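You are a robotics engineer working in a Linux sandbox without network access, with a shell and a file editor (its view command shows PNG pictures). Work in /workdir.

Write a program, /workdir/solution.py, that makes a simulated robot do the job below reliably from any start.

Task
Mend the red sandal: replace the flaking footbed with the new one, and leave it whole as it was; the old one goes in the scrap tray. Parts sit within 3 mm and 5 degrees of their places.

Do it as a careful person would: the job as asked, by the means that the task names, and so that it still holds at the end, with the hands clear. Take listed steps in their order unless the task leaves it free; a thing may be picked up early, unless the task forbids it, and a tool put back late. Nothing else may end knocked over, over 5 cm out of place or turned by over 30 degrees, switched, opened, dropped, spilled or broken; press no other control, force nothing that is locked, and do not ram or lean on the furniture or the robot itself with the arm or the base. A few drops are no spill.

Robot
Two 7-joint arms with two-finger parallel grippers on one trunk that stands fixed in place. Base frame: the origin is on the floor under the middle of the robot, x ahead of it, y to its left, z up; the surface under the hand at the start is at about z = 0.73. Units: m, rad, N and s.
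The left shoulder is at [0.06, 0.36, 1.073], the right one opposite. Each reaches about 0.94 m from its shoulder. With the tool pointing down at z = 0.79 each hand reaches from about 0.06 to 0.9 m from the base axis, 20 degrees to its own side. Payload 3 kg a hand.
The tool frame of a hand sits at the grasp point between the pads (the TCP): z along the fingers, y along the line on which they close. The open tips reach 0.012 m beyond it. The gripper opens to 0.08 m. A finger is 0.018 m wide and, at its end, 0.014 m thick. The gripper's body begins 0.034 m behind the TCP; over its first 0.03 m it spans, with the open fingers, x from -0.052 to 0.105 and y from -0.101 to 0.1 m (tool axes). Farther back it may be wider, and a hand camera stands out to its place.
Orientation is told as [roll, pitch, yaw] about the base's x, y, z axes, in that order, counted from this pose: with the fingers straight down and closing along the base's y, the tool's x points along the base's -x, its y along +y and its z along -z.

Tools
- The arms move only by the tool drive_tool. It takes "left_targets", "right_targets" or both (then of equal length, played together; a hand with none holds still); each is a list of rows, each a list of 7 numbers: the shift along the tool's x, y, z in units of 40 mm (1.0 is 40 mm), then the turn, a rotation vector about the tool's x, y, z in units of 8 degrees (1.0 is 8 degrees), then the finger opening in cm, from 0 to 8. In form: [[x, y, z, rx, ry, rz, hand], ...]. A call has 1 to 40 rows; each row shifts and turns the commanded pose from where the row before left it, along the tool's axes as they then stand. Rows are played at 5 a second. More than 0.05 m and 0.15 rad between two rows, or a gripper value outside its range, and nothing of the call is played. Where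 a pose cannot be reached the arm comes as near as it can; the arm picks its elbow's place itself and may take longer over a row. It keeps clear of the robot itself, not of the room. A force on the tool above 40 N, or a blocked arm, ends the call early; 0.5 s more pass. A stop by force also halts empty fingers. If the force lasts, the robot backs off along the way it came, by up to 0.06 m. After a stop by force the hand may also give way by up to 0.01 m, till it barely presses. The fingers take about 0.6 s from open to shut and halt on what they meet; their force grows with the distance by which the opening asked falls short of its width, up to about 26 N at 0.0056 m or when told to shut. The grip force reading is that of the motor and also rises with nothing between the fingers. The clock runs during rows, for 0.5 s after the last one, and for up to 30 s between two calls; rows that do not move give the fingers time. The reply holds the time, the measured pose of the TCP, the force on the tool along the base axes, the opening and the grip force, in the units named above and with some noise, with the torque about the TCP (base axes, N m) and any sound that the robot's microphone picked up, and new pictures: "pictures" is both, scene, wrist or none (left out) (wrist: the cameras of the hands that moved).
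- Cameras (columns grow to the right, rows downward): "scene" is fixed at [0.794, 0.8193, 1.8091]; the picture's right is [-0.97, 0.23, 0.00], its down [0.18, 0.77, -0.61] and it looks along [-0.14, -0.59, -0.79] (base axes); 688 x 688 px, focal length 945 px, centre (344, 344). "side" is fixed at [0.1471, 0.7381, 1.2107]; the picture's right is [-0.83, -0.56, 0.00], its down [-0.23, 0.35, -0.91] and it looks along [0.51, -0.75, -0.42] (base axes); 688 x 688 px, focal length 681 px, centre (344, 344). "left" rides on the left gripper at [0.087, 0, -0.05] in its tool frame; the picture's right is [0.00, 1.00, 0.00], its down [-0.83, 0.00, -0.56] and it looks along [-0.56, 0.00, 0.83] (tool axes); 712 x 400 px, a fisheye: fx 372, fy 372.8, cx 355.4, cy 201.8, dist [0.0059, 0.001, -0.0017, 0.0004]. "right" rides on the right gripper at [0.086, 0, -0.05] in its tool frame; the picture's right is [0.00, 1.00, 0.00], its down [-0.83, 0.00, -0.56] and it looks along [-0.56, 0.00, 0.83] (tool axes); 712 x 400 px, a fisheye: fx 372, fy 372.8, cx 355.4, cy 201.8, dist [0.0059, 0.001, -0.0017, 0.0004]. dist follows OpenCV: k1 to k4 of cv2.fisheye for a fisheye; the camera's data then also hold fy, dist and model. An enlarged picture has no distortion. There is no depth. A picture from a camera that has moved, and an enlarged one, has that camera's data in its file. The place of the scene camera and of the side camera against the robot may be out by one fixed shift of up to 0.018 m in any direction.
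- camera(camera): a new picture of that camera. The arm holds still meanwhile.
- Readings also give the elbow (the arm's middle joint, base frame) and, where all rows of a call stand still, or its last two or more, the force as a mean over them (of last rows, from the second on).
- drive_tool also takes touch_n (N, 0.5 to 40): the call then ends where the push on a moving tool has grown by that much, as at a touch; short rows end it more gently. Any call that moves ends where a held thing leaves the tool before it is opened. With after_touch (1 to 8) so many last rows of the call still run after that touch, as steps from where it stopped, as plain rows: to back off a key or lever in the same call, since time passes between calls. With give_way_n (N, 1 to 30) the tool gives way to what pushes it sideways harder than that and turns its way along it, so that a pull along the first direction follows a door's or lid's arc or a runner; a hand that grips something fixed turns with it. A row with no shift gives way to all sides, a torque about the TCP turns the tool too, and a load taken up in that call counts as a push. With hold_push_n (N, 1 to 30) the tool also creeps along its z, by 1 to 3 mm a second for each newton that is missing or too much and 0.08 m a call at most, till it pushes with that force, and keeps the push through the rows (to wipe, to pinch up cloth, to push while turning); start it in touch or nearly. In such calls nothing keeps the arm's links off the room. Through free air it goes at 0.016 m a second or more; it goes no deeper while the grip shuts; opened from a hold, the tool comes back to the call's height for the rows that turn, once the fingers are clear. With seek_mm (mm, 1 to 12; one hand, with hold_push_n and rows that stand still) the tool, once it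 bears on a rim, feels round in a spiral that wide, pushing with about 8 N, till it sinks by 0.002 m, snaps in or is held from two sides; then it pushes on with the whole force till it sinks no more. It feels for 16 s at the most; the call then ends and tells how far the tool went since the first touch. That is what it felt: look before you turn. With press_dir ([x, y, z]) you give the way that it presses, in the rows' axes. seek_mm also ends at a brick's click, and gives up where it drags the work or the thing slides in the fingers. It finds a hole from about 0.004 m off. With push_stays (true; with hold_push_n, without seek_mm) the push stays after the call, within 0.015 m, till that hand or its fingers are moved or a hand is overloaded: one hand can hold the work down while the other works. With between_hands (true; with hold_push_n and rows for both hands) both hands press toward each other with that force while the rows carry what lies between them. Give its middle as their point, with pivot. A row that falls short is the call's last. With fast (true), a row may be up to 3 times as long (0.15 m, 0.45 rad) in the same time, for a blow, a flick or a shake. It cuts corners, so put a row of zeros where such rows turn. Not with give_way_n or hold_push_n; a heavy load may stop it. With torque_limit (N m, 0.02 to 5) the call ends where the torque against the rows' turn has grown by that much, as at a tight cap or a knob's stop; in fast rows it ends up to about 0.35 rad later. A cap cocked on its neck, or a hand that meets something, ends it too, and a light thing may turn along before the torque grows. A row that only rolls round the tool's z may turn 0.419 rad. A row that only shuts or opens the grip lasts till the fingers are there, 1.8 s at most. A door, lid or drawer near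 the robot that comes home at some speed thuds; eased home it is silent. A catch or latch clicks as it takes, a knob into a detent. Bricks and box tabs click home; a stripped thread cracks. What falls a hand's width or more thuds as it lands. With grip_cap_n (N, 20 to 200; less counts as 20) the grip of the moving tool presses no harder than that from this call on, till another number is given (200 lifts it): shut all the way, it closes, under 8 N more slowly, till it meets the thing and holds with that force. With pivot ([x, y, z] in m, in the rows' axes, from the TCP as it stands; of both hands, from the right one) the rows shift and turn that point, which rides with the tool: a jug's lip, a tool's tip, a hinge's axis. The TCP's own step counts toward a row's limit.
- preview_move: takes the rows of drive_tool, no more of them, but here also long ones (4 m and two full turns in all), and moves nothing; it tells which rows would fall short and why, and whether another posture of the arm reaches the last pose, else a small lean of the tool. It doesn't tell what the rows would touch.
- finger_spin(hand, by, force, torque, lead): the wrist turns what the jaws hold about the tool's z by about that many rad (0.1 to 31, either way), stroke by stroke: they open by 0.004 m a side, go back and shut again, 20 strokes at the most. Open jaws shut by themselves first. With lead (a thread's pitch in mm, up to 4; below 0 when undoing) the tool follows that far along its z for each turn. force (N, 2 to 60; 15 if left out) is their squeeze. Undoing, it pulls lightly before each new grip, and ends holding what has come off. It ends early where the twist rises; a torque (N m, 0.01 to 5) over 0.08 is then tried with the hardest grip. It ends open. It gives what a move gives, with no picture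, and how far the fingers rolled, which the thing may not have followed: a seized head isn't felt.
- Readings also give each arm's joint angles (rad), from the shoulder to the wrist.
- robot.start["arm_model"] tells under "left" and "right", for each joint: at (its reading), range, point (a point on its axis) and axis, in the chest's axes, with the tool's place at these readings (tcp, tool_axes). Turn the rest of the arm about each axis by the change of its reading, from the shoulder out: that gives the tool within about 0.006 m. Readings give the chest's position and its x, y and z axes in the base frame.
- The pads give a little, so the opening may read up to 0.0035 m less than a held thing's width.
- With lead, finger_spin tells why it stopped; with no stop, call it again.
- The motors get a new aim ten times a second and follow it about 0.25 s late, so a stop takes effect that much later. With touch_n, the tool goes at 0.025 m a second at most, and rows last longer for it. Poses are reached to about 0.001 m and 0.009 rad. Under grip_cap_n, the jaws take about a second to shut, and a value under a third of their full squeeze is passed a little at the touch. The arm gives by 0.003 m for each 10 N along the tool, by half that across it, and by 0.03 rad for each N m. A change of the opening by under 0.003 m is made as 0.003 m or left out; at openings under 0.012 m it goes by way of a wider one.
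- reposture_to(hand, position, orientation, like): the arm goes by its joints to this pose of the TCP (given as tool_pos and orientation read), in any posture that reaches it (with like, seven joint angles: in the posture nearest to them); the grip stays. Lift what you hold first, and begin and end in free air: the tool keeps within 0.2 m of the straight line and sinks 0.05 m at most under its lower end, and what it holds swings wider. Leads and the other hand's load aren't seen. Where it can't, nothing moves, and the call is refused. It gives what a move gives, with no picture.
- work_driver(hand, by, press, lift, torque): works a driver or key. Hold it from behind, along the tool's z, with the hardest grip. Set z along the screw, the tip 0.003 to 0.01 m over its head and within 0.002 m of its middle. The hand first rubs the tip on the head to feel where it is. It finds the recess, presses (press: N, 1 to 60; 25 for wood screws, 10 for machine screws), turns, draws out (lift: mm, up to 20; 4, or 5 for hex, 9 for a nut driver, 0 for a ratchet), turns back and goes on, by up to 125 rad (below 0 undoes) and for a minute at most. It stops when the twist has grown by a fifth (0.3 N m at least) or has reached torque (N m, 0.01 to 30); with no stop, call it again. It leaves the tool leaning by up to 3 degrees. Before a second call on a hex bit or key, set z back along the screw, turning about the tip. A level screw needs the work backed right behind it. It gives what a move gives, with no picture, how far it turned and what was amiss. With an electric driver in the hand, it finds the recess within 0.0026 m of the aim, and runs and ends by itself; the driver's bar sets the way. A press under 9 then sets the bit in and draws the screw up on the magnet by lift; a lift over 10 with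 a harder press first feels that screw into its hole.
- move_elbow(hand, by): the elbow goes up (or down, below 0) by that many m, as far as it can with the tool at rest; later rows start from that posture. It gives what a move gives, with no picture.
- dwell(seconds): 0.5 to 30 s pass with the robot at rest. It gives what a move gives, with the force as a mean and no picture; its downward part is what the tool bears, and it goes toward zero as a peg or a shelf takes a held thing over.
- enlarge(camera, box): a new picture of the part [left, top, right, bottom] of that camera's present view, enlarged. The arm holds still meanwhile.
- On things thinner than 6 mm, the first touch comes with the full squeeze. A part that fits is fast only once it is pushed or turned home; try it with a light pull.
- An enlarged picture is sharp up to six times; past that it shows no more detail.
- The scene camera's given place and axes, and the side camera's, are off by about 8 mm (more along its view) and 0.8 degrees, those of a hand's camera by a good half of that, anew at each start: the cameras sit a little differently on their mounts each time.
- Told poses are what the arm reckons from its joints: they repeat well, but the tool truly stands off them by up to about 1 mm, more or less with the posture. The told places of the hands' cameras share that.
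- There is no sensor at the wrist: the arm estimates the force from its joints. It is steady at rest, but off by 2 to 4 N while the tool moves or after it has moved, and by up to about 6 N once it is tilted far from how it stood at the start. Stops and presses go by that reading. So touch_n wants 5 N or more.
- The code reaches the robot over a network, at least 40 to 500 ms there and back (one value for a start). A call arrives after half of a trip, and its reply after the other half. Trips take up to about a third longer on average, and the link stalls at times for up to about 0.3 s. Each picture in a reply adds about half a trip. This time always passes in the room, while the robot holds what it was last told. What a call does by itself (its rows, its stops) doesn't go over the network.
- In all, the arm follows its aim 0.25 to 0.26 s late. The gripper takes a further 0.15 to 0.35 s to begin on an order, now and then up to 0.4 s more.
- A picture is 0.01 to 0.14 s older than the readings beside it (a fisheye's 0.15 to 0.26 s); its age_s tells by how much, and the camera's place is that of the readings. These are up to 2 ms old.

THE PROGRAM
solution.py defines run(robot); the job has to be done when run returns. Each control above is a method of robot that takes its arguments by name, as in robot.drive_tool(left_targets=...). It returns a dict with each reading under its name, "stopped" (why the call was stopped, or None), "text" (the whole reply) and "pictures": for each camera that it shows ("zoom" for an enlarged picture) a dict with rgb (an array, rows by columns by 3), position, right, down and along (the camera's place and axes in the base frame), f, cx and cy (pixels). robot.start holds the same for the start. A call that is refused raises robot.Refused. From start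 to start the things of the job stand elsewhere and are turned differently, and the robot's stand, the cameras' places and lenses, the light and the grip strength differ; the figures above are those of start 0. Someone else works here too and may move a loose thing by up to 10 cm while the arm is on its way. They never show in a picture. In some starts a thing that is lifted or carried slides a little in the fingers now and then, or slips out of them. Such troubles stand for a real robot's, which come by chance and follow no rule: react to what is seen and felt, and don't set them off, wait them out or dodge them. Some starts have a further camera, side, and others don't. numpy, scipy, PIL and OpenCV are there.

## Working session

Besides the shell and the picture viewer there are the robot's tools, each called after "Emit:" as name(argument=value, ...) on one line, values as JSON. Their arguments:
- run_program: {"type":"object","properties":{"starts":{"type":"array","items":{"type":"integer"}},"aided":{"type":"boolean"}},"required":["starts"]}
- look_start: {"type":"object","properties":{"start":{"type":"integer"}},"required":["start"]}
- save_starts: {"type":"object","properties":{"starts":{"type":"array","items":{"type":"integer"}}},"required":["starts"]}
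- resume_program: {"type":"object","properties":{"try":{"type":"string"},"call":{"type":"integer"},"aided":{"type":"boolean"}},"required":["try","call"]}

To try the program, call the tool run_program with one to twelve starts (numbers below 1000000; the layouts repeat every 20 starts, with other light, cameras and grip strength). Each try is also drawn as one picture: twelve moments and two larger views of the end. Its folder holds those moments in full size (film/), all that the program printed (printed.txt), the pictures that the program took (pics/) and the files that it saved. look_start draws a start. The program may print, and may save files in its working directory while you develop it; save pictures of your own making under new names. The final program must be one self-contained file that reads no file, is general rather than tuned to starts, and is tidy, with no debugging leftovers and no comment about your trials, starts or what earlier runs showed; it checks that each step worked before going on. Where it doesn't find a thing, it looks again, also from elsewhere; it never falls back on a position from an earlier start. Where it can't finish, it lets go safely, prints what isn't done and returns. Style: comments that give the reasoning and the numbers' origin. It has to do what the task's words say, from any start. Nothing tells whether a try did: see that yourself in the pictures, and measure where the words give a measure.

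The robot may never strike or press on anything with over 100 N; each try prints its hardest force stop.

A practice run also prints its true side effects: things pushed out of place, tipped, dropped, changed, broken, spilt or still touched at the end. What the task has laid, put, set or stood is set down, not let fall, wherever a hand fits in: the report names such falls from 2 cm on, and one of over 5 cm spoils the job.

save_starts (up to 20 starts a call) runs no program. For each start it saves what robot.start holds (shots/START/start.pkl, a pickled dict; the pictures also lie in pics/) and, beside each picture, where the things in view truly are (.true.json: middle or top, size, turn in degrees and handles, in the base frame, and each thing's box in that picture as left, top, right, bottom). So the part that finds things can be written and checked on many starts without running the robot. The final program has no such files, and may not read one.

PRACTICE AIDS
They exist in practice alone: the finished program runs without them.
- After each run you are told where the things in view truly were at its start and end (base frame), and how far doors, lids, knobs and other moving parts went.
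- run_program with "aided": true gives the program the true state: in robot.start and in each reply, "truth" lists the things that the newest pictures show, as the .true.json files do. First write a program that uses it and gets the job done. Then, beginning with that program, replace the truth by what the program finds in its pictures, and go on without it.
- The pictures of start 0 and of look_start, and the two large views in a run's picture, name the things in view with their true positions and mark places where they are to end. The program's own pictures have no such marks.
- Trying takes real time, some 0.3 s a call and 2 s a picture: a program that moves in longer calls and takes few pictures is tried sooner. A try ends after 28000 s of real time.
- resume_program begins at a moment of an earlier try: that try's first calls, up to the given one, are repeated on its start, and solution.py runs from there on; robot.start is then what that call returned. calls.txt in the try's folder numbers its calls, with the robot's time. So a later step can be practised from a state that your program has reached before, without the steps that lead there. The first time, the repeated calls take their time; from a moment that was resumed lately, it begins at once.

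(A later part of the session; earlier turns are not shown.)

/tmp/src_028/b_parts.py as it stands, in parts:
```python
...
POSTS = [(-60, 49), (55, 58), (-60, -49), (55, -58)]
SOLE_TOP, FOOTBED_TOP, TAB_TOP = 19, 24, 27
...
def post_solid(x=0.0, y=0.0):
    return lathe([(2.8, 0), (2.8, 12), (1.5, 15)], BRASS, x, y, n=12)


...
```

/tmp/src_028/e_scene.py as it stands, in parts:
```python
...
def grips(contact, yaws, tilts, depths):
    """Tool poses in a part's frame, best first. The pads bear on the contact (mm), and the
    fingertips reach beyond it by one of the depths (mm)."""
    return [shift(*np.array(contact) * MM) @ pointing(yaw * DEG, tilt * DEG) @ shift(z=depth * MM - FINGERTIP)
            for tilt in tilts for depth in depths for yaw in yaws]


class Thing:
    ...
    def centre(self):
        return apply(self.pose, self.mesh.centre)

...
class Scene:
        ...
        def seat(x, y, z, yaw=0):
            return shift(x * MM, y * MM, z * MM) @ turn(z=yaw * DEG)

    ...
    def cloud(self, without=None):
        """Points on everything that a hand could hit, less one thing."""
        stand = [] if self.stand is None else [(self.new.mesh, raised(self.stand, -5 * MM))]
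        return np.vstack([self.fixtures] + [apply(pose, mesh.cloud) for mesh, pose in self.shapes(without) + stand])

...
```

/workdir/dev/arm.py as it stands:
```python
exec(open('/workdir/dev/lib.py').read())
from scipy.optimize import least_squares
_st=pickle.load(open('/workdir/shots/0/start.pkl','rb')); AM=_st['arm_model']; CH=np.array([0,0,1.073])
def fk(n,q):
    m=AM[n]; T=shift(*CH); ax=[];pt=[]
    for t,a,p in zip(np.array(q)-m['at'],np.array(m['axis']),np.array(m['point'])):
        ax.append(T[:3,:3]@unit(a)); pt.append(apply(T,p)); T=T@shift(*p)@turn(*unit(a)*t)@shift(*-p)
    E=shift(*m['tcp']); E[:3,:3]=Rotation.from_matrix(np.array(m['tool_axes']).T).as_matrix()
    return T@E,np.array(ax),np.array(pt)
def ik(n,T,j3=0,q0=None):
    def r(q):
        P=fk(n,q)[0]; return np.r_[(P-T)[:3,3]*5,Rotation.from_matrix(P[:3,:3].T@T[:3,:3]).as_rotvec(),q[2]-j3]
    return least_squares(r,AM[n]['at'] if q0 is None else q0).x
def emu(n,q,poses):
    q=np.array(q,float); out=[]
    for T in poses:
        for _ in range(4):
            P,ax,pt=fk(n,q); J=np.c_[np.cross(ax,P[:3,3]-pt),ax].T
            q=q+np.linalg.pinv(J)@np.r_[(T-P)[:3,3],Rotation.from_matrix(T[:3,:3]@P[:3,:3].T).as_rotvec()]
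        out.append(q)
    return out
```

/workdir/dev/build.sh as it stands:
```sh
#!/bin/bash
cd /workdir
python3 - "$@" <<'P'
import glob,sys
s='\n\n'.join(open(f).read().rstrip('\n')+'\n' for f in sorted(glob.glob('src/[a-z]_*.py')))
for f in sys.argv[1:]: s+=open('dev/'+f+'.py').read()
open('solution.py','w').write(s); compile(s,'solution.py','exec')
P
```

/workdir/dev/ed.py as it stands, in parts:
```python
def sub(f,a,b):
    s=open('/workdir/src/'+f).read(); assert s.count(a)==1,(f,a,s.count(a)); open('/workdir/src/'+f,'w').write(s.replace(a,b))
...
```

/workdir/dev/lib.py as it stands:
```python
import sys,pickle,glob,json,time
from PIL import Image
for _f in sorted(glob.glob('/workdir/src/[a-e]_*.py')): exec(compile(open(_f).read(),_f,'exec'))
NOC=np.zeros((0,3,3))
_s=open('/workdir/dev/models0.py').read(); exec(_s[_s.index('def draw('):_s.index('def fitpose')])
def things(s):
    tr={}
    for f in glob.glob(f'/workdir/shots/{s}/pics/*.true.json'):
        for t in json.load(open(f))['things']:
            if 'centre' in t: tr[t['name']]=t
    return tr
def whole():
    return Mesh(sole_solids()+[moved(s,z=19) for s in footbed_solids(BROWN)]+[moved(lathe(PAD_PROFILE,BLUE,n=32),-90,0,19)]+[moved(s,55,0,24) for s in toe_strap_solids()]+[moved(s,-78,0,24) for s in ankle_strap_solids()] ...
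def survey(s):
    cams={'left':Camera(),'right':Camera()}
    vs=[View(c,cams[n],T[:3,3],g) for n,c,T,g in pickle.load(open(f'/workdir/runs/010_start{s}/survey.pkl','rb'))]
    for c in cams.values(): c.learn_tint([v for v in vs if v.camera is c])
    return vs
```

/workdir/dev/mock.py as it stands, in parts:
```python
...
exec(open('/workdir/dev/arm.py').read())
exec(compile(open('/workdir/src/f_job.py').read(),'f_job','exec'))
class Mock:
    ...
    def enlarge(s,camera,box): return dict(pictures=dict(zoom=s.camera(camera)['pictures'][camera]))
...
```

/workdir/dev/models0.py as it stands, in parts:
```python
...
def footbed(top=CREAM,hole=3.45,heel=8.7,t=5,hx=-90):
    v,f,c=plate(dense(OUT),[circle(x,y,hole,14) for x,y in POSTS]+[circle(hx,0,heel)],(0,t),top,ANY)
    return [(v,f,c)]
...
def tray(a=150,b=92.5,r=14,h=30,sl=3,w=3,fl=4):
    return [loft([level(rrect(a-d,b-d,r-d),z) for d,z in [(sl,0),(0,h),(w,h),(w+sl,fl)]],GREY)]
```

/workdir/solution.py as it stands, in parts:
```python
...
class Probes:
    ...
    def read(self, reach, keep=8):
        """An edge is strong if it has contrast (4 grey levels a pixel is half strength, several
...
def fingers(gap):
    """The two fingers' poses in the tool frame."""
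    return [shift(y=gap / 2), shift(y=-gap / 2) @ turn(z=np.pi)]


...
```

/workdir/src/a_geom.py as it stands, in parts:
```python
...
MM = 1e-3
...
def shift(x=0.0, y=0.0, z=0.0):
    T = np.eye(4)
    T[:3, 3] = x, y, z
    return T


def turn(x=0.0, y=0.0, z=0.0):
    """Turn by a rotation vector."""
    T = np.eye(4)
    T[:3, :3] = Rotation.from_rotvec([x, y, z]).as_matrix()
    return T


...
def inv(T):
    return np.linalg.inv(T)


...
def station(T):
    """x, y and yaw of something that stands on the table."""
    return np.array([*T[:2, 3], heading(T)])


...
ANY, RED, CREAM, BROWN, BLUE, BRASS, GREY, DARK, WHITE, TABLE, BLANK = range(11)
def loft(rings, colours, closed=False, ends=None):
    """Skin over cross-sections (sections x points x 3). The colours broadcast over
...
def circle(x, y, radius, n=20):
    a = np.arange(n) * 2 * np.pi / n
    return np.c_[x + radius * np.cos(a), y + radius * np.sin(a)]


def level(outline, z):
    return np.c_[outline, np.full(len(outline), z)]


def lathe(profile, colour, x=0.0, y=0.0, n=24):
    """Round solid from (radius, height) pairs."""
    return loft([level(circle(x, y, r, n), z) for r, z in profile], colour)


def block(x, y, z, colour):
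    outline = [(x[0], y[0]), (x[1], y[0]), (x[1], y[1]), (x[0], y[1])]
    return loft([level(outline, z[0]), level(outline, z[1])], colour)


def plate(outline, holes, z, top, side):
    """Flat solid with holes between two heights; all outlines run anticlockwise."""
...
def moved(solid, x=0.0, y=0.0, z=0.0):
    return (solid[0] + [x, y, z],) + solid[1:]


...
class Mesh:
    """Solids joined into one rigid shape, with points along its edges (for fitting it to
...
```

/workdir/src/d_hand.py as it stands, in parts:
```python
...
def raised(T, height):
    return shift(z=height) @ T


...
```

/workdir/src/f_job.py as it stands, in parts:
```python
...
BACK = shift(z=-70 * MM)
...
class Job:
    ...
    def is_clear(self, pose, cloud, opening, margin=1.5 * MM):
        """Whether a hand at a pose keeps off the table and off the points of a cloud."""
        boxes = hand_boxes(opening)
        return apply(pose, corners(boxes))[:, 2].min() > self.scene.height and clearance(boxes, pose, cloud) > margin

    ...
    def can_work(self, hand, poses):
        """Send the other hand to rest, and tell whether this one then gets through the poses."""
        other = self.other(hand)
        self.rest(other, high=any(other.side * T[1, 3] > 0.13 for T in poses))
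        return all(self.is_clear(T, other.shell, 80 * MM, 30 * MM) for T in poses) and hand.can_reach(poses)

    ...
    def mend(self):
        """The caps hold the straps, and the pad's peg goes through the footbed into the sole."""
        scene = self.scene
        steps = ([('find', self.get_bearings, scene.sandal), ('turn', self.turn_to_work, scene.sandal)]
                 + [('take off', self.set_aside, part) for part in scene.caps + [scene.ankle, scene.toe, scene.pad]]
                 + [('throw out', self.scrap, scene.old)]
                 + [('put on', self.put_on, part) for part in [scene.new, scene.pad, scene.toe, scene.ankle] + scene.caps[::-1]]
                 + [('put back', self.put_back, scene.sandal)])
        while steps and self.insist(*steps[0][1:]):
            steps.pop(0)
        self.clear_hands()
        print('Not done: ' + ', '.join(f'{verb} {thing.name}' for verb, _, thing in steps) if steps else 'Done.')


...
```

```bash
cd /workdir; cat src/a_geom.py src/b_parts.py
```

```text
from contextlib import suppress
from itertools import islice

import cv2
import numpy as np
from scipy.ndimage import gaussian_filter1d
from scipy.spatial import Delaunay, cKDTree
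from scipy.spatial.transform import Rotation

MM = 1e-3
DEG = np.pi / 180
UP = np.array([0.0, 0.0, 1.0])
TABLE_HEIGHT = 0.73


# ---------------------------------------------------------------------------------------------
# Poses: 4 x 4 matrices, metres
# ---------------------------------------------------------------------------------------------

def shift(x=0.0, y=0.0, z=0.0):
    T = np.eye(4)
    T[:3, 3] = x, y, z
    return T


def turn(x=0.0, y=0.0, z=0.0):
    """Turn by a rotation vector."""
    T = np.eye(4)
    T[:3, :3] = Rotation.from_rotvec([x, y, z]).as_matrix()
    return T


def step(d):
    """Three shifts and a rotation vector as a pose."""
    return shift(*d[:3]) @ turn(*d[3:6])


def inv(T):
    return np.linalg.inv(T)


def apply(T, points):
    return np.asarray(points) @ T[:3, :3].T + T[:3, 3]


def unit(v):
    return v / np.maximum(np.linalg.norm(v, axis=-1, keepdims=True), 1e-12)


def wrap(angle, middle=0.0):
    return (angle - middle + np.pi) % (2 * np.pi) - np.pi + middle


def heading(T):
    """The yaw, taken from the y axis, which stays level when a part topples."""
    return np.arctan2(-T[0, 1], T[1, 1])


def tipping(T):
    """How far a pose is tipped about its y axis."""
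    return np.arctan2(-T[2, 0], T[2, 2])


def station(T):
    """x, y and yaw of something that stands on the table."""
    return np.array([*T[:2, 3], heading(T)])


def lean(T):
    """Angle between a pose's z axis and the vertical."""
    return np.arccos(np.clip(T[2, 2], -1, 1))


def distance(A, B):
    return np.linalg.norm(A[:3, 3] - B[:3, 3])


def angle(A, B):
    return Rotation.from_matrix(A[:3, :3].T @ B[:3, :3]).magnitude()


# ---------------------------------------------------------------------------------------------
# Meshes. A solid is (vertices in mm, triangles, a colour for each triangle).
# ---------------------------------------------------------------------------------------------

# Paints. BLANK faces take up room and hide things, but their edges are not looked for.
ANY, RED, CREAM, BROWN, BLUE, BRASS, GREY, DARK, WHITE, TABLE, BLANK = range(11)


def loft(rings, colours, closed=False, ends=None):
    """Skin over cross-sections (sections x points x 3). The colours broadcast over
    (section, point); ends that do not join up are capped with fans."""
    rings = np.asarray(rings, float)
    n, m = rings.shape[:2]
    i, j = np.meshgrid(np.arange(n if closed else n - 1), np.arange(m), indexing='ij')
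    a, b = i * m + j, i * m + (j + 1) % m
    c, d = (i + 1) % n * m + (j + 1) % m, (i + 1) % n * m + j
    faces = np.concatenate([np.stack([a, b, c], -1), np.stack([a, c, d], -1)]).reshape(-1, 3)
    colours = np.broadcast_to(colours, i.shape)
    paint = np.tile(colours.ravel(), 2)
    vertices = rings.reshape(-1, 3)
    if not closed:
        k, last = np.arange(m), (n - 1) * m
        vertices = np.vstack([vertices, rings[0].mean(0), rings[-1].mean(0)])
        faces = np.vstack([faces, np.c_[(k + 1) % m, k, np.full(m, n * m)],
                           np.c_[last + k, last + (k + 1) % m, np.full(m, n * m + 1)]])
        paint = np.r_[paint, np.repeat(ends or colours[[0, -1], 0], m)]
    return vertices, faces, paint


def circle(x, y, radius, n=20):
    a = np.arange(n) * 2 * np.pi / n
    return np.c_[x + radius * np.cos(a), y + radius * np.sin(a)]


def level(outline, z):
    return np.c_[outline, np.full(len(outline), z)]


def lathe(profile, colour, x=0.0, y=0.0, n=24):
    """Round solid from (radius, height) pairs."""
    return loft([level(circle(x, y, r, n), z) for r, z in profile], colour)


def block(x, y, z, colour):
    outline = [(x[0], y[0]), (x[1], y[0]), (x[1], y[1]), (x[0], y[1])]
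    return loft([level(outline, z[0]), level(outline, z[1])], colour)


def plate(outline, holes, z, top, side):
    """Flat solid with holes between two heights; all outlines run anticlockwise."""
    loops = [np.asarray(outline, float)] + [hole[::-1] for hole in holes]
    points = np.vstack(loops)
    n = len(points)
    triangles = Delaunay(points).simplices
    contours = [loop.astype(np.float32) for loop in loops]
    inside = [sum(cv2.pointPolygonTest(c, tuple(middle), False) > 0 for c in contours) == 1
              for middle in points[triangles].mean(1)]
    triangles = triangles[inside]
    first = np.cumsum([0] + [len(loop) for loop in loops])
    a = np.arange(n)
    b = np.concatenate([np.roll(a[lo:hi], -1) for lo, hi in zip(first, first[1:])])
    faces = np.vstack([triangles + n, triangles[:, ::-1], np.c_[a, b, b + n], np.c_[a, b + n, a + n]])
    paint = np.r_[np.full(2 * len(triangles), top), np.full(2 * n, side)]
    return np.vstack([level(points, z[0]), level(points, z[1])]), faces, paint


def moved(solid, x=0.0, y=0.0, z=0.0):
    return (solid[0] + [x, y, z],) + solid[1:]


def mirrored(solid):
    return (solid[0] * [1, -1, 1],) + solid[1:]


class Mesh:
    """Solids joined into one rigid shape, with points along its edges (for fitting it to
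    pictures) and over its skin (for the search by colour and for clearance)."""

    def __init__(self, solids, spacing, creases=False):
        self.solids = solids
        vertices, faces, count = [], [], 0
        for v, f, _ in solids:
            outward = np.linalg.det(v[f]).sum() > 0
            vertices.append(v * MM)
            faces.append((f if outward else f[:, ::-1]) + count)
            count += len(v)
        self.vertices, self.faces = np.vstack(vertices), np.vstack(faces)
        self.paint = np.concatenate([solid[2] for solid in solids])
        corners = self.vertices[self.faces]
        cross = np.cross(corners[:, 1] - corners[:, 0], corners[:, 2] - corners[:, 0])
        self.normals, self.middles = unit(cross), corners.mean(1)
        self.centre = (self.vertices.min(0) + self.vertices.max(0)) / 2
        self.radius = np.linalg.norm(self.vertices - self.centre, axis=1).max()
        self._sample_edges(spacing * MM, creases)
        self._sample_skin(corners, np.linalg.norm(cross, axis=1))
        points = np.vstack([self.vertices, self.points, self.skin])
        self.cloud = points[np.unique(np.round(points / (3 * MM)), axis=0, return_index=True)[1]]

    def toppled(self, pitch, yaw=0.0):
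        """The pose in which it rests on z = 0 with its centre over the origin, tipped by an
        angle about its y axis, or about a level axis that is turned from that one by a yaw."""
        T = turn(z=yaw) @ turn(y=pitch) @ turn(z=-yaw)
        return shift(*-apply(T, self.centre)[:2], -apply(T, self.vertices)[:, 2].min()) @ T

    def _sample_edges(self, spacing, creases):
        ends = np.sort(self.faces[:, [[0, 1], [1, 2], [2, 0]]].reshape(-1, 2), axis=1)
        order = np.lexsort(ends.T)
        twin = np.flatnonzero((ends[order[1:]] == ends[order[:-1]]).all(1))
        ends, sides = ends[order[twin]], np.c_[order[twin], order[twin + 1]] // 3
        bend = (self.normals[sides[:, 0]] * self.normals[sides[:, 1]]).sum(1)
        painted = (self.paint[sides[:, 0]] != self.paint[sides[:, 1]]) | (creases & (bend < np.cos(35 * DEG)))
        keep = (painted | (bend < np.cos(2 * DEG))) & (self.paint[sides] != BLANK).all(1)
        ends, sides, painted = ends[keep], sides[keep], painted[keep]
        along = self.vertices[ends[:, 1]] - self.vertices[ends[:, 0]]
        length = np.linalg.norm(along, axis=1)
        count = np.ceil(length / spacing + 1e-9).astype(int)
        edge = np.repeat(np.arange(len(ends)), count)
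        part = np.concatenate([(np.arange(k) + 0.5) / k for k in count])
        self.points = self.vertices[ends[edge, 0]] + part[:, None] * along[edge]
        self.tangents, self.sides = unit(along)[edge], sides[edge]
        self.lengths, self.painted = (length / count)[edge], painted[edge]

    def _sample_skin(self, corners, areas, n=1500):
        random = np.random.default_rng(0)
        self.skin_faces = random.choice(len(areas), n, p=areas / areas.sum())
        self.skin = np.einsum('nk,nkj->nj', random.dirichlet([1, 1, 1], n), corners[self.skin_faces])


def hidden(points, triangles):
    """Which points, in a camera's frame, lie more than 0.7 mm behind one of the triangles."""
    a, b, c = triangles[:, 0], triangles[:, 1], triangles[:, 2]
    normal = np.cross(b - a, c - a)
    offset = (normal * a).sum(1)
    facing = offset < 0
    a, b, c, normal, offset = (v[facing] for v in (a, b, c, normal, offset))
    rays = unit(points)
    within = np.ones((len(points), len(a)), bool)
    for p, q in ((a, b), (b, c), (c, a)):
        within &= rays @ np.cross(p, q).T <= 0
    i, j = np.nonzero(within)
    depth = offset[j] / np.minimum((rays[i] * normal[j]).sum(1), -1e-20)
    covered = np.zeros(len(points), bool)
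    covered[i[depth < np.linalg.norm(points[i], axis=1) - 0.7 * MM]] = True
    return covered


def roofed(points, shapes):
    """Which points have one of the (mesh, pose) pairs over them, as seen from far above."""
    sky = inv(shift(*points.mean(0) + 5 * UP))
    return hidden(apply(sky, points), np.concatenate([apply(sky @ T, mesh.vertices)[mesh.faces] for mesh, T in shapes]))
# ---------------------------------------------------------------------------------------------
# The things of the job. All sizes are in mm and were measured in the hand cameras' pictures.
# Each thing's origin is the middle of its underside; x points to the toe.
# ---------------------------------------------------------------------------------------------

POSTS = [(-60, 49), (55, 58), (-60, -49), (55, -58)]
SOLE_TOP, FOOTBED_TOP, TAB_TOP = 19, 24, 27
OUTLINE = np.array([pair.split(',') for pair in """
    122.5,7.1 120.9,12.4 117.3,18.2 111.3,24.6 103.2,31.6 96,36.5 88.3,40.6 80.5,43.1
    72.5,44.4 68.8,46.6 67.1,49.2 65.7,51.7 65.2,59.8 63.9,63.4 61.7,65.6 59.4,67.4 54.4,68.5
    49.3,66.8 45.9,63.5 44.5,59.6 44.3,52.4 43.6,49.3 42,46.3 39.2,44.1 1.3,30.7 -16.7,25.7
    -26.2,23.8 -36.9,24.1 -42.4,25.3 -46.1,27.1 -48.1,30.1 -49.5,33.2 -49.4,49.5 -50.9,54.3
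    -53.7,57.2 -57.1,59.1 -60.4,59.4 -64.2,58.7 -67.1,56.5 -69.5,53.6 -70.4,49.9 -70.8,41.4
    -72.4,38.5 -74.7,35.7 -79.5,34.1 -92.2,34.3 -99,33 -106.3,29.8 -112.9,24.3 -117.2,18.8
    -120.2,12.8 -122.3,4.9 -122.5,-2.4 -121.6,-8.5 -119.5,-14.5 -116.5,-19.9 -112.1,-25.2
    -106.1,-30 -98.8,-33.1 -91.6,-34.3 -79.5,-34.1 -75.2,-35.6 -73,-37.9 -71,-40.9 -70.4,-50
    -69.6,-53.6 -66.7,-56.9 -63.8,-58.8 -60.8,-59.4 -57.8,-59.2 -54.9,-58 -52.5,-56.3
    -50.9,-54 -49.6,-50.9 -49.5,-39.5 -48.2,-35.3 -46.1,-32.9 -43.3,-30.8 -40,-30.3
    -36.4,-30.1 -25,-31.9 38.2,-45.6 41.1,-47.4 43.3,-50.5 44.3,-53.5 44.6,-60.2 46.5,-64.5
    50.4,-67.4 55.3,-68.6 60.6,-66.9 62.7,-64.9 64.5,-62.6 65.5,-59 65.5,-48.7 67.8,-43.8
    71.4,-41.3 80.5,-38.3 87.7,-34.8 94.8,-30.1 102.9,-23.1 110.6,-15.3 117.7,-6.3 121.4,0.8
    """.split()], float)


def subdivided(outline, longest):
    return np.vstack([np.linspace(a, b, int(np.linalg.norm(b - a) // longest) + 1, endpoint=False)
                      for a, b in zip(outline, np.roll(outline, -1, axis=0))])


def post_solid(x=0.0, y=0.0):
    return lathe([(2.8, 0), (2.8, 12), (1.5, 15)], BRASS, x, y, n=12)


def sole_solids():
    """The footbed's outline with a scalloped waist, on a thin dark outsole, with four posts."""
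    x, y = subdivided(OUTLINE, 6).T
    waist = np.where((x > -45) & (x < 40), 20.8 + (x + 10) ** 2 / 75, np.inf)
    outline = np.c_[x, np.clip(y, -waist, waist)]
    return ([plate(outline, [], (4, SOLE_TOP), BROWN, RED), block((-105, 90), (-19, 19), (0, 4), BLANK)]
            + [moved(post_solid(*post), z=SOLE_TOP) for post in POSTS])


def footbed_solids(paint):
    holes = [circle(x, y, 3.5, 12) for x, y in POSTS] + [circle(-90, 0, 8.9)]
    vertices, faces, paints = plate(subdivided(OUTLINE, 9), holes, (0.2, 4.9), paint, ANY)
    toe = (vertices[faces, 0].mean(1) > 66) & (paints == paint)
    return [(vertices, faces, np.where(toe, RED, paints))]


def tab_solids(x, y, root, back, front):
    """A strap's two flat tabs, each with a hole for a post at (x, +-y)."""
    a = np.linspace(0.15, np.pi - 0.15, 11)
    end = np.c_[x + 10.5 * np.cos(a), y + 10.5 * np.sin(a)]
    outline = subdivided(np.vstack([[(back, root), (front, root)], end]), 8)
    tab = plate(outline, [circle(x, y, 3.55, 12)], (0, 3), RED, RED)
    return [tab, mirrored(tab)]


def toe_strap_solids():
    """An arch that widens towards its top, with a pale stripe down the middle."""
    u = np.linspace(0, np.pi, 29)
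    u -= 0.175 * np.sin(4 * u)
    y, z = 45 * np.sign(np.cos(u)) * abs(np.cos(u)) ** 0.66, 40.7 * abs(np.sin(u)) ** 0.85
    along = unit(np.gradient(np.c_[y, z], axis=0))
    inner = np.c_[y - 2.2 * along[:, 1], np.maximum(z + 2.2 * along[:, 0], 0)]
    half = 14.6 + 4.4 * z / 40.7
    rings = [np.c_[k * half, y, z] for k in (-1, -0.34, 0.34, 1)] + [np.c_[k * half, inner] for k in (1, -1)]
    return [loft(np.stack(rings, 1), [RED, WHITE, RED, RED, DARK, RED])] + tab_solids(0, 58, 44, -14.8, 14.8)


def band_solid(path, z, closed=False):
    """Upright leather, 1.9 mm thick and lined inside, along an anticlockwise path."""
    along = unit(np.roll(path, -1, axis=0) - np.roll(path, 1, axis=0) if closed else np.gradient(path, axis=0))
    inner = path - 1.9 * along[:, ::-1] * [1, -1]
    rings = [level(path, z[0]), level(path, z[1]), level(inner, z[1]), level(inner, z[0])]
    return loft(np.stack(rings, 1), [RED, RED, DARK, RED], closed)


def ankle_strap_solids():
    """A heel cup, two uprights and an oval ring with a buckle."""
    ring = band_solid(circle(0, 0, 1, 36) * [41.2, 31.2] + [1, 0], (52, 64), closed=True)
    heel = circle(0, 0, 1, 36)[9:28] * [37.6, 33.1] + [-3.9, 0]
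    cup = band_solid(np.vstack([[(32, 30.9), (2, 33)], heel, [(2, -33), (32, -30.9)]]), (0, 23.7))
    upright = loft([level([(x, y), (x + 14, y), (x + 14, y - 1.9), (x, y - 1.9)], z)
                    for x, y, z in [(-3.4, 32.9, 23.7), (-5.4, 32, 52)]], [RED, RED, DARK, RED], ends=(BLANK, BLANK))
    buckle = block((7, 26), (-36, -30), (49, 65), BLANK)
    return [ring, cup, upright, mirrored(upright), buckle] + tab_solids(18, 49, 31, 2.6, 33.1)


def tray_solids():
    """A shallow pan with a rolled rim. Its foot is rounded and in shadow, so it shows no edge."""
    def rim(inset, z):
        corner = circle(135, 78.5, 14 - inset, 16)[:5]
        return level(np.vstack([corner, corner[::-1] * [-1, 1], -corner, corner[::-1] * [1, -1]]), z)
    rings = [rim(9, 0), rim(1.5, 25), rim(0, 27), rim(1.5, 29), rim(4, 29), rim(11, 4)]
    return [loft(rings, [[BLANK]] + [[GREY]] * 4, ends=(GREY, GREY))]


def finger_solids():
    """One finger in the tool frame, its pad's face at y = 0: a dark pad on a white shank."""
    corner = circle(4, 6.6, 4.8, 16)[:5]
    half = np.vstack([[(8.8, -6.2)], corner])
    profile = np.vstack([half, half[::-1] * [-1, 1]])
    n = len(profile)
    tip = loft([np.insert(profile, 1, y, axis=1) for y in (0, 9.3, 14.1)],
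               [[DARK] * n, [WHITE] * (n - 1) + [BLANK]], ends=(DARK, WHITE))
    shank = loft([level([(-9, a), (9, a), (9, b), (-9, b)], z) for a, b, z in [(8.3, 16, -6.3), (20, 36, -34)]], BLANK)
    return [tip, shank]


TRAY_RIM = np.array([147, 90, 25]) * MM
CAP_PROFILE = [(0.3, 8), (3, 8), (3, 0), (6.8, 0), (6.8, 8), (6.6, 10.1), (3.6, 11.7), (0.5, 12.1)]
PAD_PROFILE = [(8, 0), (8, 5), (17.7, 5), (17.9, 13.6), (10, 14.6), (1, 15)]

FINGER = Mesh(finger_solids(), 1.0)
POST = Mesh([post_solid()], 0.7)
```

```bash
cd /workdir; cat src/c_view.py
```

```text
# ---------------------------------------------------------------------------------------------
# Pictures
# ---------------------------------------------------------------------------------------------

# A hand's camera in the tool frame as described (x right, y down, z along the view).
MOUNT = shift(0.0865, 0, -0.05) @ turn(z=90 * DEG) @ turn(x=-34.24 * DEG)
# How much white counts for a paint at an edge: gloss bleaches leather and brass, and the old
# footbed has white flakes.
BLEACHED = {RED: 0.5, BRASS: 0.3, BROWN: 1.0}


def ramp(value, low, high):
    return np.clip((value - low) / (high - low), 0, 1)


def pick_up(image, uv, outside=None):
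    """Values of an image at a 2-D array of pixel places."""
    uv = uv.astype(np.float32)
    border = cv2.BORDER_REPLICATE if outside is None else cv2.BORDER_CONSTANT
    return cv2.remap(image, uv[..., 0], uv[..., 1], cv2.INTER_LINEAR, borderMode=border,
                     borderValue=outside or 0)


class Camera:
    """What is learnt about one camera: how it really sits on its mount, and its colour cast."""

    def __init__(self):
        self.mount = MOUNT
        self.tint = None

    def learn_tint(self, views):
        """Most of the table's middle is bare, so the table's hue is the commonest one there."""
        middle = np.mgrid[0.42:0.74:0.003, -0.45:0.45:0.003, TABLE_HEIGHT:1].transpose(1, 2, 3, 0)[:, :, 0]
        hues = np.vstack([pick_up(view.hues()[..., :2], view.project(middle))[view.shows(view.project(middle))]
                          for view in views])
        count, a, b = np.histogram2d(*hues.T, 70, [[-0.7, 0.1], [-0.6, 0.2]])
        i, j = np.unravel_index(cv2.GaussianBlur(count, (0, 0), 2).argmax(), count.shape)
        self.tint = np.float32([a[i:i + 2].mean(), b[j:j + 2].mean()])


class View:
    """One picture of a hand's camera, with the place and the opening of that hand.

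    The camera is placed from the tool's reading, since moves are made in that frame and the
    picture's own place stands off it by a millimetre or two; its axes are told more finely."""

    def __init__(self, picture, camera, tool_place, gap):
        self.lens, self.camera, self.gap = picture, camera, gap
        self.rgb = picture['rgb'].astype(np.float32)
        axes = np.c_[picture['right'], picture['down'], picture['along']] @ MOUNT[:3, :3].T
        self.tool = shift(*tool_place) @ turn(*Rotation.from_matrix(axes).as_rotvec())
        self._colours = None

    @property
    def pose(self):
        return self.tool @ self.camera.mount

    def pixels(self, points):
        """Pixel places of points in the camera's frame."""
        lens = self.lens
        x, y, z = points[..., 0], points[..., 1], points[..., 2]
        if lens.get('model') == 'fisheye':
            radius = np.maximum(np.hypot(x, y), 1e-9)
            theta = np.arctan2(radius, z)
            scale = theta * np.polyval(list(lens['dist'])[::-1] + [1], theta ** 2) / radius
        else:
            scale = 1 / np.maximum(z, 1e-6)
        return np.stack([lens['cx'] + lens['f'] * x * scale,
                         lens['cy'] + lens.get('fy', lens['f']) * y * scale], -1)

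    def project(self, points):
        return self.pixels(apply(inv(self.pose), points))

    def shows(self, uv, margin=3):
        size = np.array(self.rgb.shape[1::-1])
        return ((uv > margin) & (uv < size - 1 - margin)).all(-1)

    def unblocked(self):
        """An image that is 0 where the hand's own fingers are in the way and 1 elsewhere."""
        mask = np.ones(self.rgb.shape[:2], np.float32)
        for T in fingers(self.gap):
            for vertices, _, _ in FINGER.solids:
                uv = self.project(apply(self.tool @ T, vertices * MM))
                cv2.fillConvexPoly(mask, cv2.convexHull(uv.clip(-5000, 5000).astype(np.int32)), 0)
        return cv2.erode(mask, np.ones((7, 7)))

    def hues(self):
        """Redness and blueness as log ratios to green, and the logs of the brightest and dimmest channel."""
        log = np.log(cv2.GaussianBlur(self.rgb, (0, 0), 0.8) + 8)
        return np.dstack([log[..., 0] - log[..., 1], log[..., 2] - log[..., 1], log.max(-1), log.min(-1)])

    def colour(self, paint):
        """How well each pixel suits a paint, from 0 to 1; ANY is whatever is not table.
        Hues are counted from the table's, which takes out the light and the camera's cast."""
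        if self._colours is None:
            a, b, light, dim = self.hues().transpose(2, 0, 1)
            a, b = a - self.camera.tint[0], b - self.camera.tint[1]
            burnt = ramp(dim, np.log(215), np.log(245))
            thing = np.maximum.reduce([ramp(a, 0.10, 0.20), ramp(b, 0.20, 0.35), ramp(-b, 0.25, 0.45), burnt])
            pale = thing * ramp(a, 0.75, 0.5) * ramp(a, -0.15, 0) * ramp(b, -0.55, -0.35)
            white = pale * ramp(light, np.log(110), np.log(170))
            self._colours = {
                ANY: thing,
                TABLE: (1 - thing) * ramp(light, np.log(26), np.log(36)),
                RED: ramp(a, 0.35, 0.7) * ramp(b, -0.25, -0.05),
                CREAM: white,
                BROWN: ramp(a, 0.15, 0.3) * ramp(a, 1.0, 0.7) * ramp(b, 0.05, -0.1),
                BLUE: ramp(b, 0.25, 0.45) * ramp(a, 0.1, -0.1),
                BRASS: ramp(-b, 0.3, 0.6) * ramp(a, 1.2, 0.9),
                GREY: pale * ramp(b, -0.02, 0.08),
                DARK: ramp(light, np.log(150), np.log(100)),
                WHITE: ramp(light, np.log(70), np.log(120)) * ramp(a, 0.75, 0.5)}
        return self._colours[paint].astype(np.float32)


# ---------------------------------------------------------------------------------------------
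# Fitting a mesh to the edges in pictures
# ---------------------------------------------------------------------------------------------

class Probes:
    """Short lines across the visible outlines and paint borders of a mesh in one view,
    and the picture's edges along each of them: their offsets (m) and strengths (0 to 1)."""

    def __init__(self, view, mesh, seen, covers, most=600):
        """seen is the mesh's pose in the camera's frame; covers are triangles in front of it."""
        eye = inv(seen)[:3, 3]
        front = ((eye - mesh.middles) * mesh.normals).sum(1)[mesh.sides] > 0
        index = np.flatnonzero((front[:, 0] != front[:, 1]) | (front[:, 0] & mesh.painted))
        index = index[view.shows(view.pixels(apply(seen, mesh.points[index])))]
        index = index[::len(index) // (2 * most) + 1]
        own = apply(seen, mesh.vertices)[mesh.faces]
        index = index[~hidden(apply(seen, mesh.points[index]), np.concatenate([own, covers]))]
        face = np.where(front[index, 0], mesh.sides[index, 0], mesh.sides[index, 1])
        self.view, self.index, self.points = view, index, mesh.points[index]
        self.paint, self.outline = mesh.paint[face], ~front[index].all(1)
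        self.uv = view.pixels(apply(seen, self.points))
        along = view.pixels(apply(seen, self.points + 0.1 * MM * mesh.tangents[index])) - self.uv
        self.along = unit(along)
        self.metres = np.linalg.norm(self.points - eye, axis=1) / view.lens['f']
        self.weight = mesh.lengths[index] * np.minimum(np.linalg.norm(along, axis=1) * self.metres / (0.1 * MM), 1)
        across = self.along[:, ::-1] * [1, -1]
        inward = view.pixels(apply(seen, self.points + 0.02 * (mesh.middles[face] - self.points))) - self.uv
        self.across = across * np.where((across * inward).sum(1) > 0, -1, 1)[:, None]

    def offsets(self, seen):
        """How far another pose moves each point across its line."""
        return ((self.view.pixels(apply(seen, self.points)) - self.uv) * self.across).sum(1) * self.metres

    def read(self, reach, keep=8):
        """An edge is strong if it has contrast (4 grey levels a pixel is half strength, several
        times the grain) and if the paint that belongs there lies just inside it but not outside."""
        if len(self.uv) == 0:
            return np.zeros((0, keep)), np.zeros((0, keep))
        half = int(np.clip(reach / np.median(self.metres), 5, 70)) + 3
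        line = self.uv[:, None] + np.arange(-half, half + 1)[:, None] * self.across[:, None]
        profile = sum(pick_up(self.view.rgb, line + k * self.along[:, None]) for k in (-1.5, 0, 1.5)) / 3
        slope = np.linalg.norm(gaussian_filter1d(profile, 0.9, axis=1, order=1, mode='nearest'), axis=2)
        before, here, after = slope[:, :-2], slope[:, 1:-1], slope[:, 2:]
        place = np.arange(1 - half, half) + 0.5 * (before - after) / np.minimum(before - 2 * here + after, -1e-6)
        suits = np.zeros_like(here)
        for paint in np.unique(self.paint):
            rows = self.paint == paint
            painted = np.maximum(pick_up(self.view.colour(paint), line[rows]),
                                 BLEACHED.get(paint, 0) * pick_up(self.view.colour(CREAM), line[rows]))
            inside, outside = (np.roll(painted, k, axis=1)[:, 1:-1] for k in (2, -2))
            suits[rows] = (0.3 + 0.7 * inside) * (1 - 0.6 * outside * self.outline[rows, None])
        strength = (here > before) * (here >= after) * here ** 2 / (here ** 2 + 16) * suits
        best = np.argsort(-strength, axis=1)[:, :keep]
        return (np.take_along_axis(place, best, 1) * self.metres[:, None], np.take_along_axis(strength, best, 1))


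def align(sightings, spread, rounds=3, guesses=1500):
    """Find the parameters that lay meshes on their edges in pictures.

    A sighting is (view, mesh, seen, covers), where seen(parameters) is the mesh's pose in the
    camera's frame. spread is how far each parameter may be from zero (one standard deviation).
    Returns the parameters and the support: the share of the outline that lies on an edge."""
    spread = np.asarray(spread, float)
    n = len(spread)
    x, support = np.zeros(n), 0.0
    random = np.random.default_rng(0)
    for count in range(rounds):
        probes = [Probes(view, mesh, seen(x * spread), covers) for view, mesh, seen, covers in sightings]
        if sum(len(p.uv) for p in probes) < 12:
            return x * spread, 0.0
        slopes = np.vstack([np.stack([p.offsets(s[2]((x + 0.01 * e) * spread)) / 0.01 for e in np.eye(n)], 1)
                            for p, s in zip(probes, sightings)])
        swing = np.sqrt((slopes ** 2).sum(1).mean()) * 0.35 ** count
        places, strengths = map(np.vstack, zip(*[p.read(2.5 * swing + MM) for p in probes]))
        weight = np.concatenate([p.weight for p in probes])
        # Edges are good to 0.7 pixel, the meshes to 0.25 mm.
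        blur = np.hypot(0.7 * np.concatenate([p.metres for p in probes]), 0.25 * MM)

        def matches(d, width, rows=slice(None)):
            miss = places[rows, :, None] - (slopes[rows] @ d.T)[:, None]
            return strengths[rows, :, None] * np.exp(-0.5 * (miss / width[rows, None, None]) ** 2)

        # Random tries first, so that a stitch or a shadow nearby does not catch the outline.
        d, width = np.zeros(n), swing
        few = slice(None, None, len(weight) // 250 + 1)
        for scatter in (1.0, 0.4, 0.15) if count == 0 else ():
            tries = d + scatter * random.normal(size=(guesses, n)) * (np.arange(guesses) > 0)[:, None]
            width = 0.3 * scatter * swing
            score = weight[few] @ matches(tries, np.hypot(blur, width), few).max(1) / weight[few].sum()
            d = tries[np.argmax(score - 0.002 * (tries ** 2).sum(1))]
        # Then least squares on soft matches that tighten; 4 mm of outline count as one reading.
        for width in min(width, 0.5 * swing) * np.r_[0.7 ** np.arange(6), 0, 0, 0]:
            wide = np.hypot(blur, width)
            share = matches(d[None], 1.5 * wide)[..., 0]
            total = share.sum(1)
            trust = weight / (4 * MM) * total / (total + 0.2) / wide ** 2
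            aim = (share * places).sum(1) / np.maximum(total, 1e-9)
            d = np.linalg.solve((slopes.T * trust) @ slopes + np.eye(n), slopes.T @ (trust * aim) - x)
        x = x + d
        support = weight @ matches(d[None], 1.5 * blur).max(1)[:, 0] / weight.sum()
    return x * spread, support


def fingers(gap):
    """The two fingers' poses in the tool frame."""
    return [shift(y=gap / 2), shift(y=-gap / 2) @ turn(z=np.pi)]


def triangles_in(view, shapes):
    """The triangles of the hand's own fingers and of (mesh, pose) pairs, in the camera's frame."""
    shapes = list(shapes) + [(FINGER, view.tool @ T) for T in fingers(view.gap)]
    return np.concatenate([apply(inv(view.pose) @ T, mesh.vertices)[mesh.faces] for mesh, T in shapes])


def fit(mesh, pose, views, spread, frame=None, others=()):
    """Correct a pose by the pictures. The spread (three shifts, three turns) counts in the given
    frame, by default in the base's axes about the mesh's origin. Returns the pose and its support."""
    frame = shift(*pose[:3, 3]) if frame is None else frame
    local = inv(frame) @ pose

    def sighting(view):
        into = inv(view.pose) @ frame
        return view, mesh, lambda d: into @ step(d) @ local, triangles_in(view, others)

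    d, support = align([sighting(view) for view in views], spread)
    return frame @ step(d) @ local, support


def fit_tightest(mesh, pose, views, spreads, frame=None, others=()):
    """Fit with ever wider spreads. More freedom always gains a little support, up to a tenth,
    so a wider fit is believed only if the tighter one has less than 85 % of its support."""
    best = pose, 0.0
    for spread in spreads:
        wider = fit(mesh, pose, views, spread, frame, others)
        best = wider if best[1] < 0.85 * wider[1] else best
    return best


def explained(mesh, pose, views, others):
    """The length of edge that a round mesh near a pose accounts for, less the tenth that chance
    gives. Views disagree by up to a millimetre, more than an edge is wide, so each is fitted alone."""
    total = 0.0
    for view in views:
        found, support = fit(mesh, pose, [view], [2 * MM] * 3 + [0] * 3, others=others)
        total += (support - 0.1) * Probes(view, mesh, inv(view.pose) @ found, triangles_in(view, others)).weight.sum()
    return total


def calibrate(views, mesh=None, pose=None):
    """Find how the cameras sit on their mounts (up to 8 mm and a degree off). The fingers pin
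    down the camera's place; a mesh seen from several sides adds its axes, and gets its own pose."""
    cameras = list({id(view.camera): view.camera for view in views}.values())
    rough = [4 * MM] * 3 + [0.5 * DEG] * 3
    fine = [1 * MM] * 3 + [0.5 * DEG] * 3
    spread = (rough if mesh is None else fine) * len(cameras) + [1.5 * MM] * 3 + [0.1 * DEG] * 2 + [1 * DEG]
    sightings = []
    for view in views:
        k = 6 * cameras.index(view.camera)

        def eye(d, k=k, mount=view.camera.mount):
            # Turning about the tool's point leaves the fingers where they are in the picture.
            return inv(step(d[k:k + 6]) @ mount)

        for T in fingers(view.gap):
            sightings.append((view, FINGER, lambda d, eye=eye, T=T: eye(d) @ T, np.zeros((0, 3, 3))))
        if mesh is not None:
            sightings.append((view, mesh, lambda d, eye=eye, T=inv(view.tool) @ pose: eye(d) @ T @ step(d[-6:]),
                              triangles_in(view, [])))
    d, _ = align(sightings, spread, rounds=4)
    for k, camera in enumerate(cameras):
        camera.mount = step(d[6 * k:6 * k + 6]) @ camera.mount
    return None if mesh is None else pose @ step(d[-6:])


def candidates(mesh, views, rest, yaws, places, most):
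    """The poses, out of all yaws of a resting pose at all places, whose colours suit the pictures
    best: the skin that faces up shows its paint, no skin shows table, and beside it is table or
    at least another colour. Each view that shows a point votes for or against it."""
    skin = apply(rest, mesh.skin)
    paints = mesh.paint[mesh.skin_faces]
    bare = ~roofed(skin, [(mesh, rest)]) & (paints != BLANK)
    top, paints = skin[bare][:60], paints[bare][:60]
    gap = np.clip(mesh.radius / 8, 3 * MM, 12 * MM)
    beside = (skin[:300, None, :2] + circle(0, 0, 1.3 * gap, 6)).reshape(-1, 2)
    beside = beside[cKDTree(skin[:, :2]).query(beside)[0] > gap]
    beside = level(beside[::len(beside) // 40 + 1], skin[:, 2].min())
    points = np.vstack([top, skin[:30], beside])
    paints = np.r_[paints, np.full(30, ANY), np.resize([ANY, np.bincount(paints).argmax()], len(beside))]
    weights = np.r_[np.full(len(top), 0.6 / len(top)), np.full(30, 0.4 / 30), np.full(len(beside), -0.7 / len(beside))]
    scores = np.zeros((len(yaws), len(places)))
    for view in views:
        into, mask = inv(view.pose), view.unblocked()
        votes = {paint: cv2.GaussianBlur((view.colour(paint) - 0.5) * mask, (0, 0), 1.5) for paint in np.unique(paints)}
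        shown = np.flatnonzero(view.shows(view.project(places), margin=-0.15 * mask.shape[1]))
        for first in range(0, len(shown), 5000):
            some = shown[first:first + 5000]
            origins = apply(into, places[some]).astype(np.float32)
            for i, yaw in enumerate(yaws):
                offsets = (points @ (into @ turn(z=yaw))[:3, :3].T).astype(np.float32)
                uv = view.pixels(offsets[:, None] + origins)
                for paint, image in votes.items():
                    scores[i, some] += weights[paints == paint] @ pick_up(image, uv[paints == paint], outside=0)
    found = []
    for _ in range(most):
        i, j = np.unravel_index(scores.argmax(), scores.shape)
        found.append((scores[i, j], shift(*places[j]) @ turn(z=yaws[i]) @ rest))
        near = np.linalg.norm(places - places[j], axis=1) < 0.3 * mesh.radius + 5 * MM
        scores[np.ix_(abs(wrap(yaws - yaws[i])) < 25 * DEG, near)] = -np.inf
    return found
```

```bash
cd /workdir; cat > /tmp/e.py <<'E'
exec(open('dev/ed.py').read())
sub('a_geom.py','from contextlib import suppress\n','''"""Mend the red sandal: change its footbed and throw the old one in the scrap tray.

The sandal is a stack on the four posts of its sole: the footbed, with the heel pad plugged
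through it, then the toe strap and the ankle strap, and four caps that snap on. The stack is
taken down onto the table and built up again on the new footbed. For the work the sandal is
slid round so that each hand has one side of it, and afterwards it is slid back.

Only the hands' cameras are used, since they come close and move with the tool. Each thing has a
mesh: colours tell roughly where it is, and fitting its edges to the pictures tells that to about
half a millimetre, on the table as well as in the fingers. Each step checks its outcome by finger
gap, force, sound or picture and raises a Setback if it is amiss; the thing is then sought again,
stood up if need be, and the step is repeated.
"""
from contextlib import suppress
''')
E
python3 /tmp/e.py; dev/build.sh; python3 - <<'P'
import re,ast
s=open('/workdir/solution.py').read()
t=ast.parse(s)
names=set()
for n in ast.walk(t):
    if isinstance(n,(ast.FunctionDef,ast.ClassDef)): names.add(n.name)
    if isinstance(n,ast.Name) and isinstance(n.ctx,ast.Store): names.add(n.id)
    if isinstance(n,ast.Attribute) and isinstance(n.ctx,ast.Store): names.add(n.attr)
for n in sorted(names):
    if len(re.findall(r'\b'+n+r'\b',s))<2: print('unused',n)
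print(max(len(l) for l in s.splitlines()), [(i+1,len(l)) for i,l in enumerate(s.splitlines()) if len(l)>120])
P
```

```text
unused POST
131 [(972, 122), (1034, 131), (1104, 125), (1347, 123), (1348, 121), (1467, 122), (1593, 124), (1620, 122), (1624, 121), (1719, 122), (1796, 128)]
```

```bash
cd /workdir; grep -n "POST\b" dev/spy.py dev/arm.py | head -3; for n in 972 1034 1104 1347 1348 1467 1593 1620 1624 1719 1796; do sed -n ${n}p solution.py; done
```

```text
            reply = self.robot.enlarge(camera=self.name, box=[int(u - half), int(v - half), int(u + half), int(v + half)])
                           seat(x, y, TAB_TOP, -90 * np.sign(y)), grips((0, 0, 6), all_round, (18, 0), (1.5,)), 13, (90, 130, 180))
        shapes = [(thing.mesh, thing.pose) for thing in self.parts + [self.tray] if thing not in self.seated + list(without)]
            for hand, _, grip in sorted(((hand, *option) for hand in hands or self.hands for option in fitting), key=cost):
                if self.can_work(hand, [part.pose @ grip @ BACK, part.pose @ grip, target @ grip, target @ grip @ BACK]):
        if not self.is_clear(raised(base.pose @ place @ inv(hand.hold), 2 * MM), self.scene.cloud(part), part.opening, 0):
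        bends = start + self.random.random((150, 3)) * (end - start) + self.random.normal(size=(150, 3)) * [0.04, 0.04, 0.1]
        stations = np.vstack([station(sandal.pose), level(np.mgrid[0.44:0.7:0.01, -0.12:0.125:0.01].reshape(2, -1).T, 0)])
            merit += 0.5 * (rooms > 20 * MM) * np.linalg.norm(stations[:, :2] - shunned.centre[:2], axis=1).clip(0, 0.24)
            ways = [shift(*part.mesh.centre) @ turn(y=-fall) @ grip for grip in grips((0, 0, 0), (0, 180), tilts, (0.5,))]
                 + [('put on', self.put_on, part) for part in [scene.new, scene.pad, scene.toe, scene.ankle] + scene.caps[::-1]]
```

```bash
cd /workdir; cat > /tmp/e.py <<'E'
exec(open('dev/ed.py').read())
sub('b_parts.py','POST = Mesh([post_solid()], 0.7)\n','')
sub('b_parts.py','''def post_solid(x=0.0, y=0.0):
    return lathe([(2.8, 0), (2.8, 12), (1.5, 15)], BRASS, x, y, n=12)


''','')
sub('b_parts.py','''    return ([plate(outline, [], (4, SOLE_TOP), BROWN, RED), block((-105, 90), (-19, 19), (0, 4), BLANK)]
            + [moved(post_solid(*post), z=SOLE_TOP) for post in POSTS])''','''    post = lathe([(2.8, 0), (2.8, 12), (1.5, 15)], BRASS, n=12)
    return ([plate(outline, [], (4, SOLE_TOP), BROWN, RED), block((-105, 90), (-19, 19), (0, 4), BLANK)]
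            + [moved(post, *place, SOLE_TOP) for place in POSTS])''')
sub('a_geom.py','''def lathe(profile, colour, x=0.0, y=0.0, n=24):
    """Round solid from (radius, height) pairs."""
    return loft([level(circle(x, y, r, n), z) for r, z in profile], colour)''','''def lathe(profile, colour, n=24):
    """Round solid from (radius, height) pairs."""
    return loft([level(circle(0, 0, r, n), z) for r, z in profile], colour)''')
sub('d_hand.py','''            reply = self.robot.enlarge(camera=self.name, box=[int(u - half), int(v - half), int(u + half), int(v + half)])
''','''            box = [int(u - half), int(v - half), int(u + half), int(v + half)]
            reply = self.robot.enlarge(camera=self.name, box=box)
''')
sub('e_scene.py','''                           seat(x, y, TAB_TOP, -90 * np.sign(y)), grips((0, 0, 6), all_round, (18, 0), (1.5,)), 13, (90, 130, 180))
''','''                           seat(x, y, TAB_TOP, -90 * np.sign(y)), grips((0, 0, 6), all_round, (18, 0), (1.5,)),
                           13, (90, 130, 180))
''')
sub('e_scene.py','''        shapes = [(thing.mesh, thing.pose) for thing in self.parts + [self.tray] if thing not in self.seated + list(without)]
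''','''        shapes = [(thing.mesh, thing.pose) for thing in self.parts + [self.tray]
                  if thing not in self.seated + list(without)]
''')
sub('f_job.py','''            for hand, _, grip in sorted(((hand, *option) for hand in hands or self.hands for option in fitting), key=cost):
                if self.can_work(hand, [part.pose @ grip @ BACK, part.pose @ grip, target @ grip, target @ grip @ BACK]):
''','''            options = [(hand, *option) for hand in hands or self.hands for option in fitting]
            for hand, _, grip in sorted(options, key=cost):
                here, there = part.pose @ grip, target @ grip
                if self.can_work(hand, [here @ BACK, here, there, there @ BACK]):
''')
sub('f_job.py','''        if not self.is_clear(raised(base.pose @ place @ inv(hand.hold), 2 * MM), self.scene.cloud(part), part.opening, 0):
''','''        lowest = raised(base.pose @ place @ inv(hand.hold), 2 * MM)
        if not self.is_clear(lowest, self.scene.cloud(part), part.opening, 0):
''')
sub('f_job.py','''        bends = start + self.random.random((150, 3)) * (end - start) + self.random.normal(size=(150, 3)) * [0.04, 0.04, 0.1]
''','''        bends = start + self.random.random((150, 3)) * (end - start)
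        bends += self.random.normal(size=(150, 3)) * [0.04, 0.04, 0.1]
''')
sub('f_job.py','''        stations = np.vstack([station(sandal.pose), level(np.mgrid[0.44:0.7:0.01, -0.12:0.125:0.01].reshape(2, -1).T, 0)])
''','''        grid = np.mgrid[0.44:0.7:0.01, -0.12:0.125:0.01].reshape(2, -1).T
        stations = np.vstack([station(sandal.pose), level(grid, 0)])
''')
sub('f_job.py','''            merit += 0.5 * (rooms > 20 * MM) * np.linalg.norm(stations[:, :2] - shunned.centre[:2], axis=1).clip(0, 0.24)
''','''            apart = np.linalg.norm(stations[:, :2] - shunned.centre[:2], axis=1)
            merit += 0.5 * (rooms > 20 * MM) * np.minimum(apart, 0.24)
''')
sub('f_job.py','''            ways = [shift(*part.mesh.centre) @ turn(y=-fall) @ grip for grip in grips((0, 0, 0), (0, 180), tilts, (0.5,))]
''','''            ways = [shift(*part.mesh.centre) @ turn(y=-fall) @ grip
                    for grip in grips((0, 0, 0), (0, 180), tilts, (0.5,))]
''')
sub('f_job.py','''        steps = ([('find', self.get_bearings, scene.sandal), ('turn', self.turn_to_work, scene.sandal)]
                 + [('take off', self.set_aside, part) for part in scene.caps + [scene.ankle, scene.toe, scene.pad]]
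                 + [('throw out', self.scrap, scene.old)]
                 + [('put on', self.put_on, part) for part in [scene.new, scene.pad, scene.toe, scene.ankle] + scene.caps[::-1]]
''','''        stack = scene.caps + [scene.ankle, scene.toe, scene.pad]
        steps = ([('find', self.get_bearings, scene.sandal), ('turn', self.turn_to_work, scene.sandal)]
                 + [('take off', self.set_aside, part) for part in stack]
                 + [('throw out', self.scrap, scene.old)]
                 + [('put on', self.put_on, part) for part in [scene.new] + stack[::-1]]
''')
E
python3 /tmp/e.py; grep -n "lathe(" src/*.py | cut -c1-150; grep -n "post_solid\|POST\b" dev/spy.py dev/arm.py dev/mock.py| head; dev/build.sh; awk 'length>120' solution.py; python3 dev/mock.py 3 | cut -c1-200
```

```text
src/a_geom.py:133:def lathe(profile, colour, n=24):
src/b_parts.py:35:    post = lathe([(2.8, 0), (2.8, 12), (1.5, 15)], BRASS, n=12)
src/e_scene.py:49:        self.pad = Thing('the heel pad', Mesh([lathe(PAD_PROFILE, BLUE, n=32)], 1.5, creases=True), 12,
src/e_scene.py:56:        cap = Mesh([lathe(CAP_PROFILE, [[BLANK]] + [[BRASS]] * 6)], 1, creases=True)
Done.
3 241 drives 27s tray y -0.25 [(np.float64(-0.37), [0.57, -0.34, 1.01]), (np.float64(-0.363), [0.57, -0.34, 1.01]), (np.float64(-0.361), 'repost')] 25 reposts 0 [(np.float64(3.2), np.float64(0.28), np
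```

```bash
cd /workdir; dev/build.sh; cp solution.py /tmp/cand_033.py; rm -rf /tmp/src_033; cp -r src /tmp/src_033; tail -3 solution.py
```

```text
def run(robot):
    Job(robot).mend()
```

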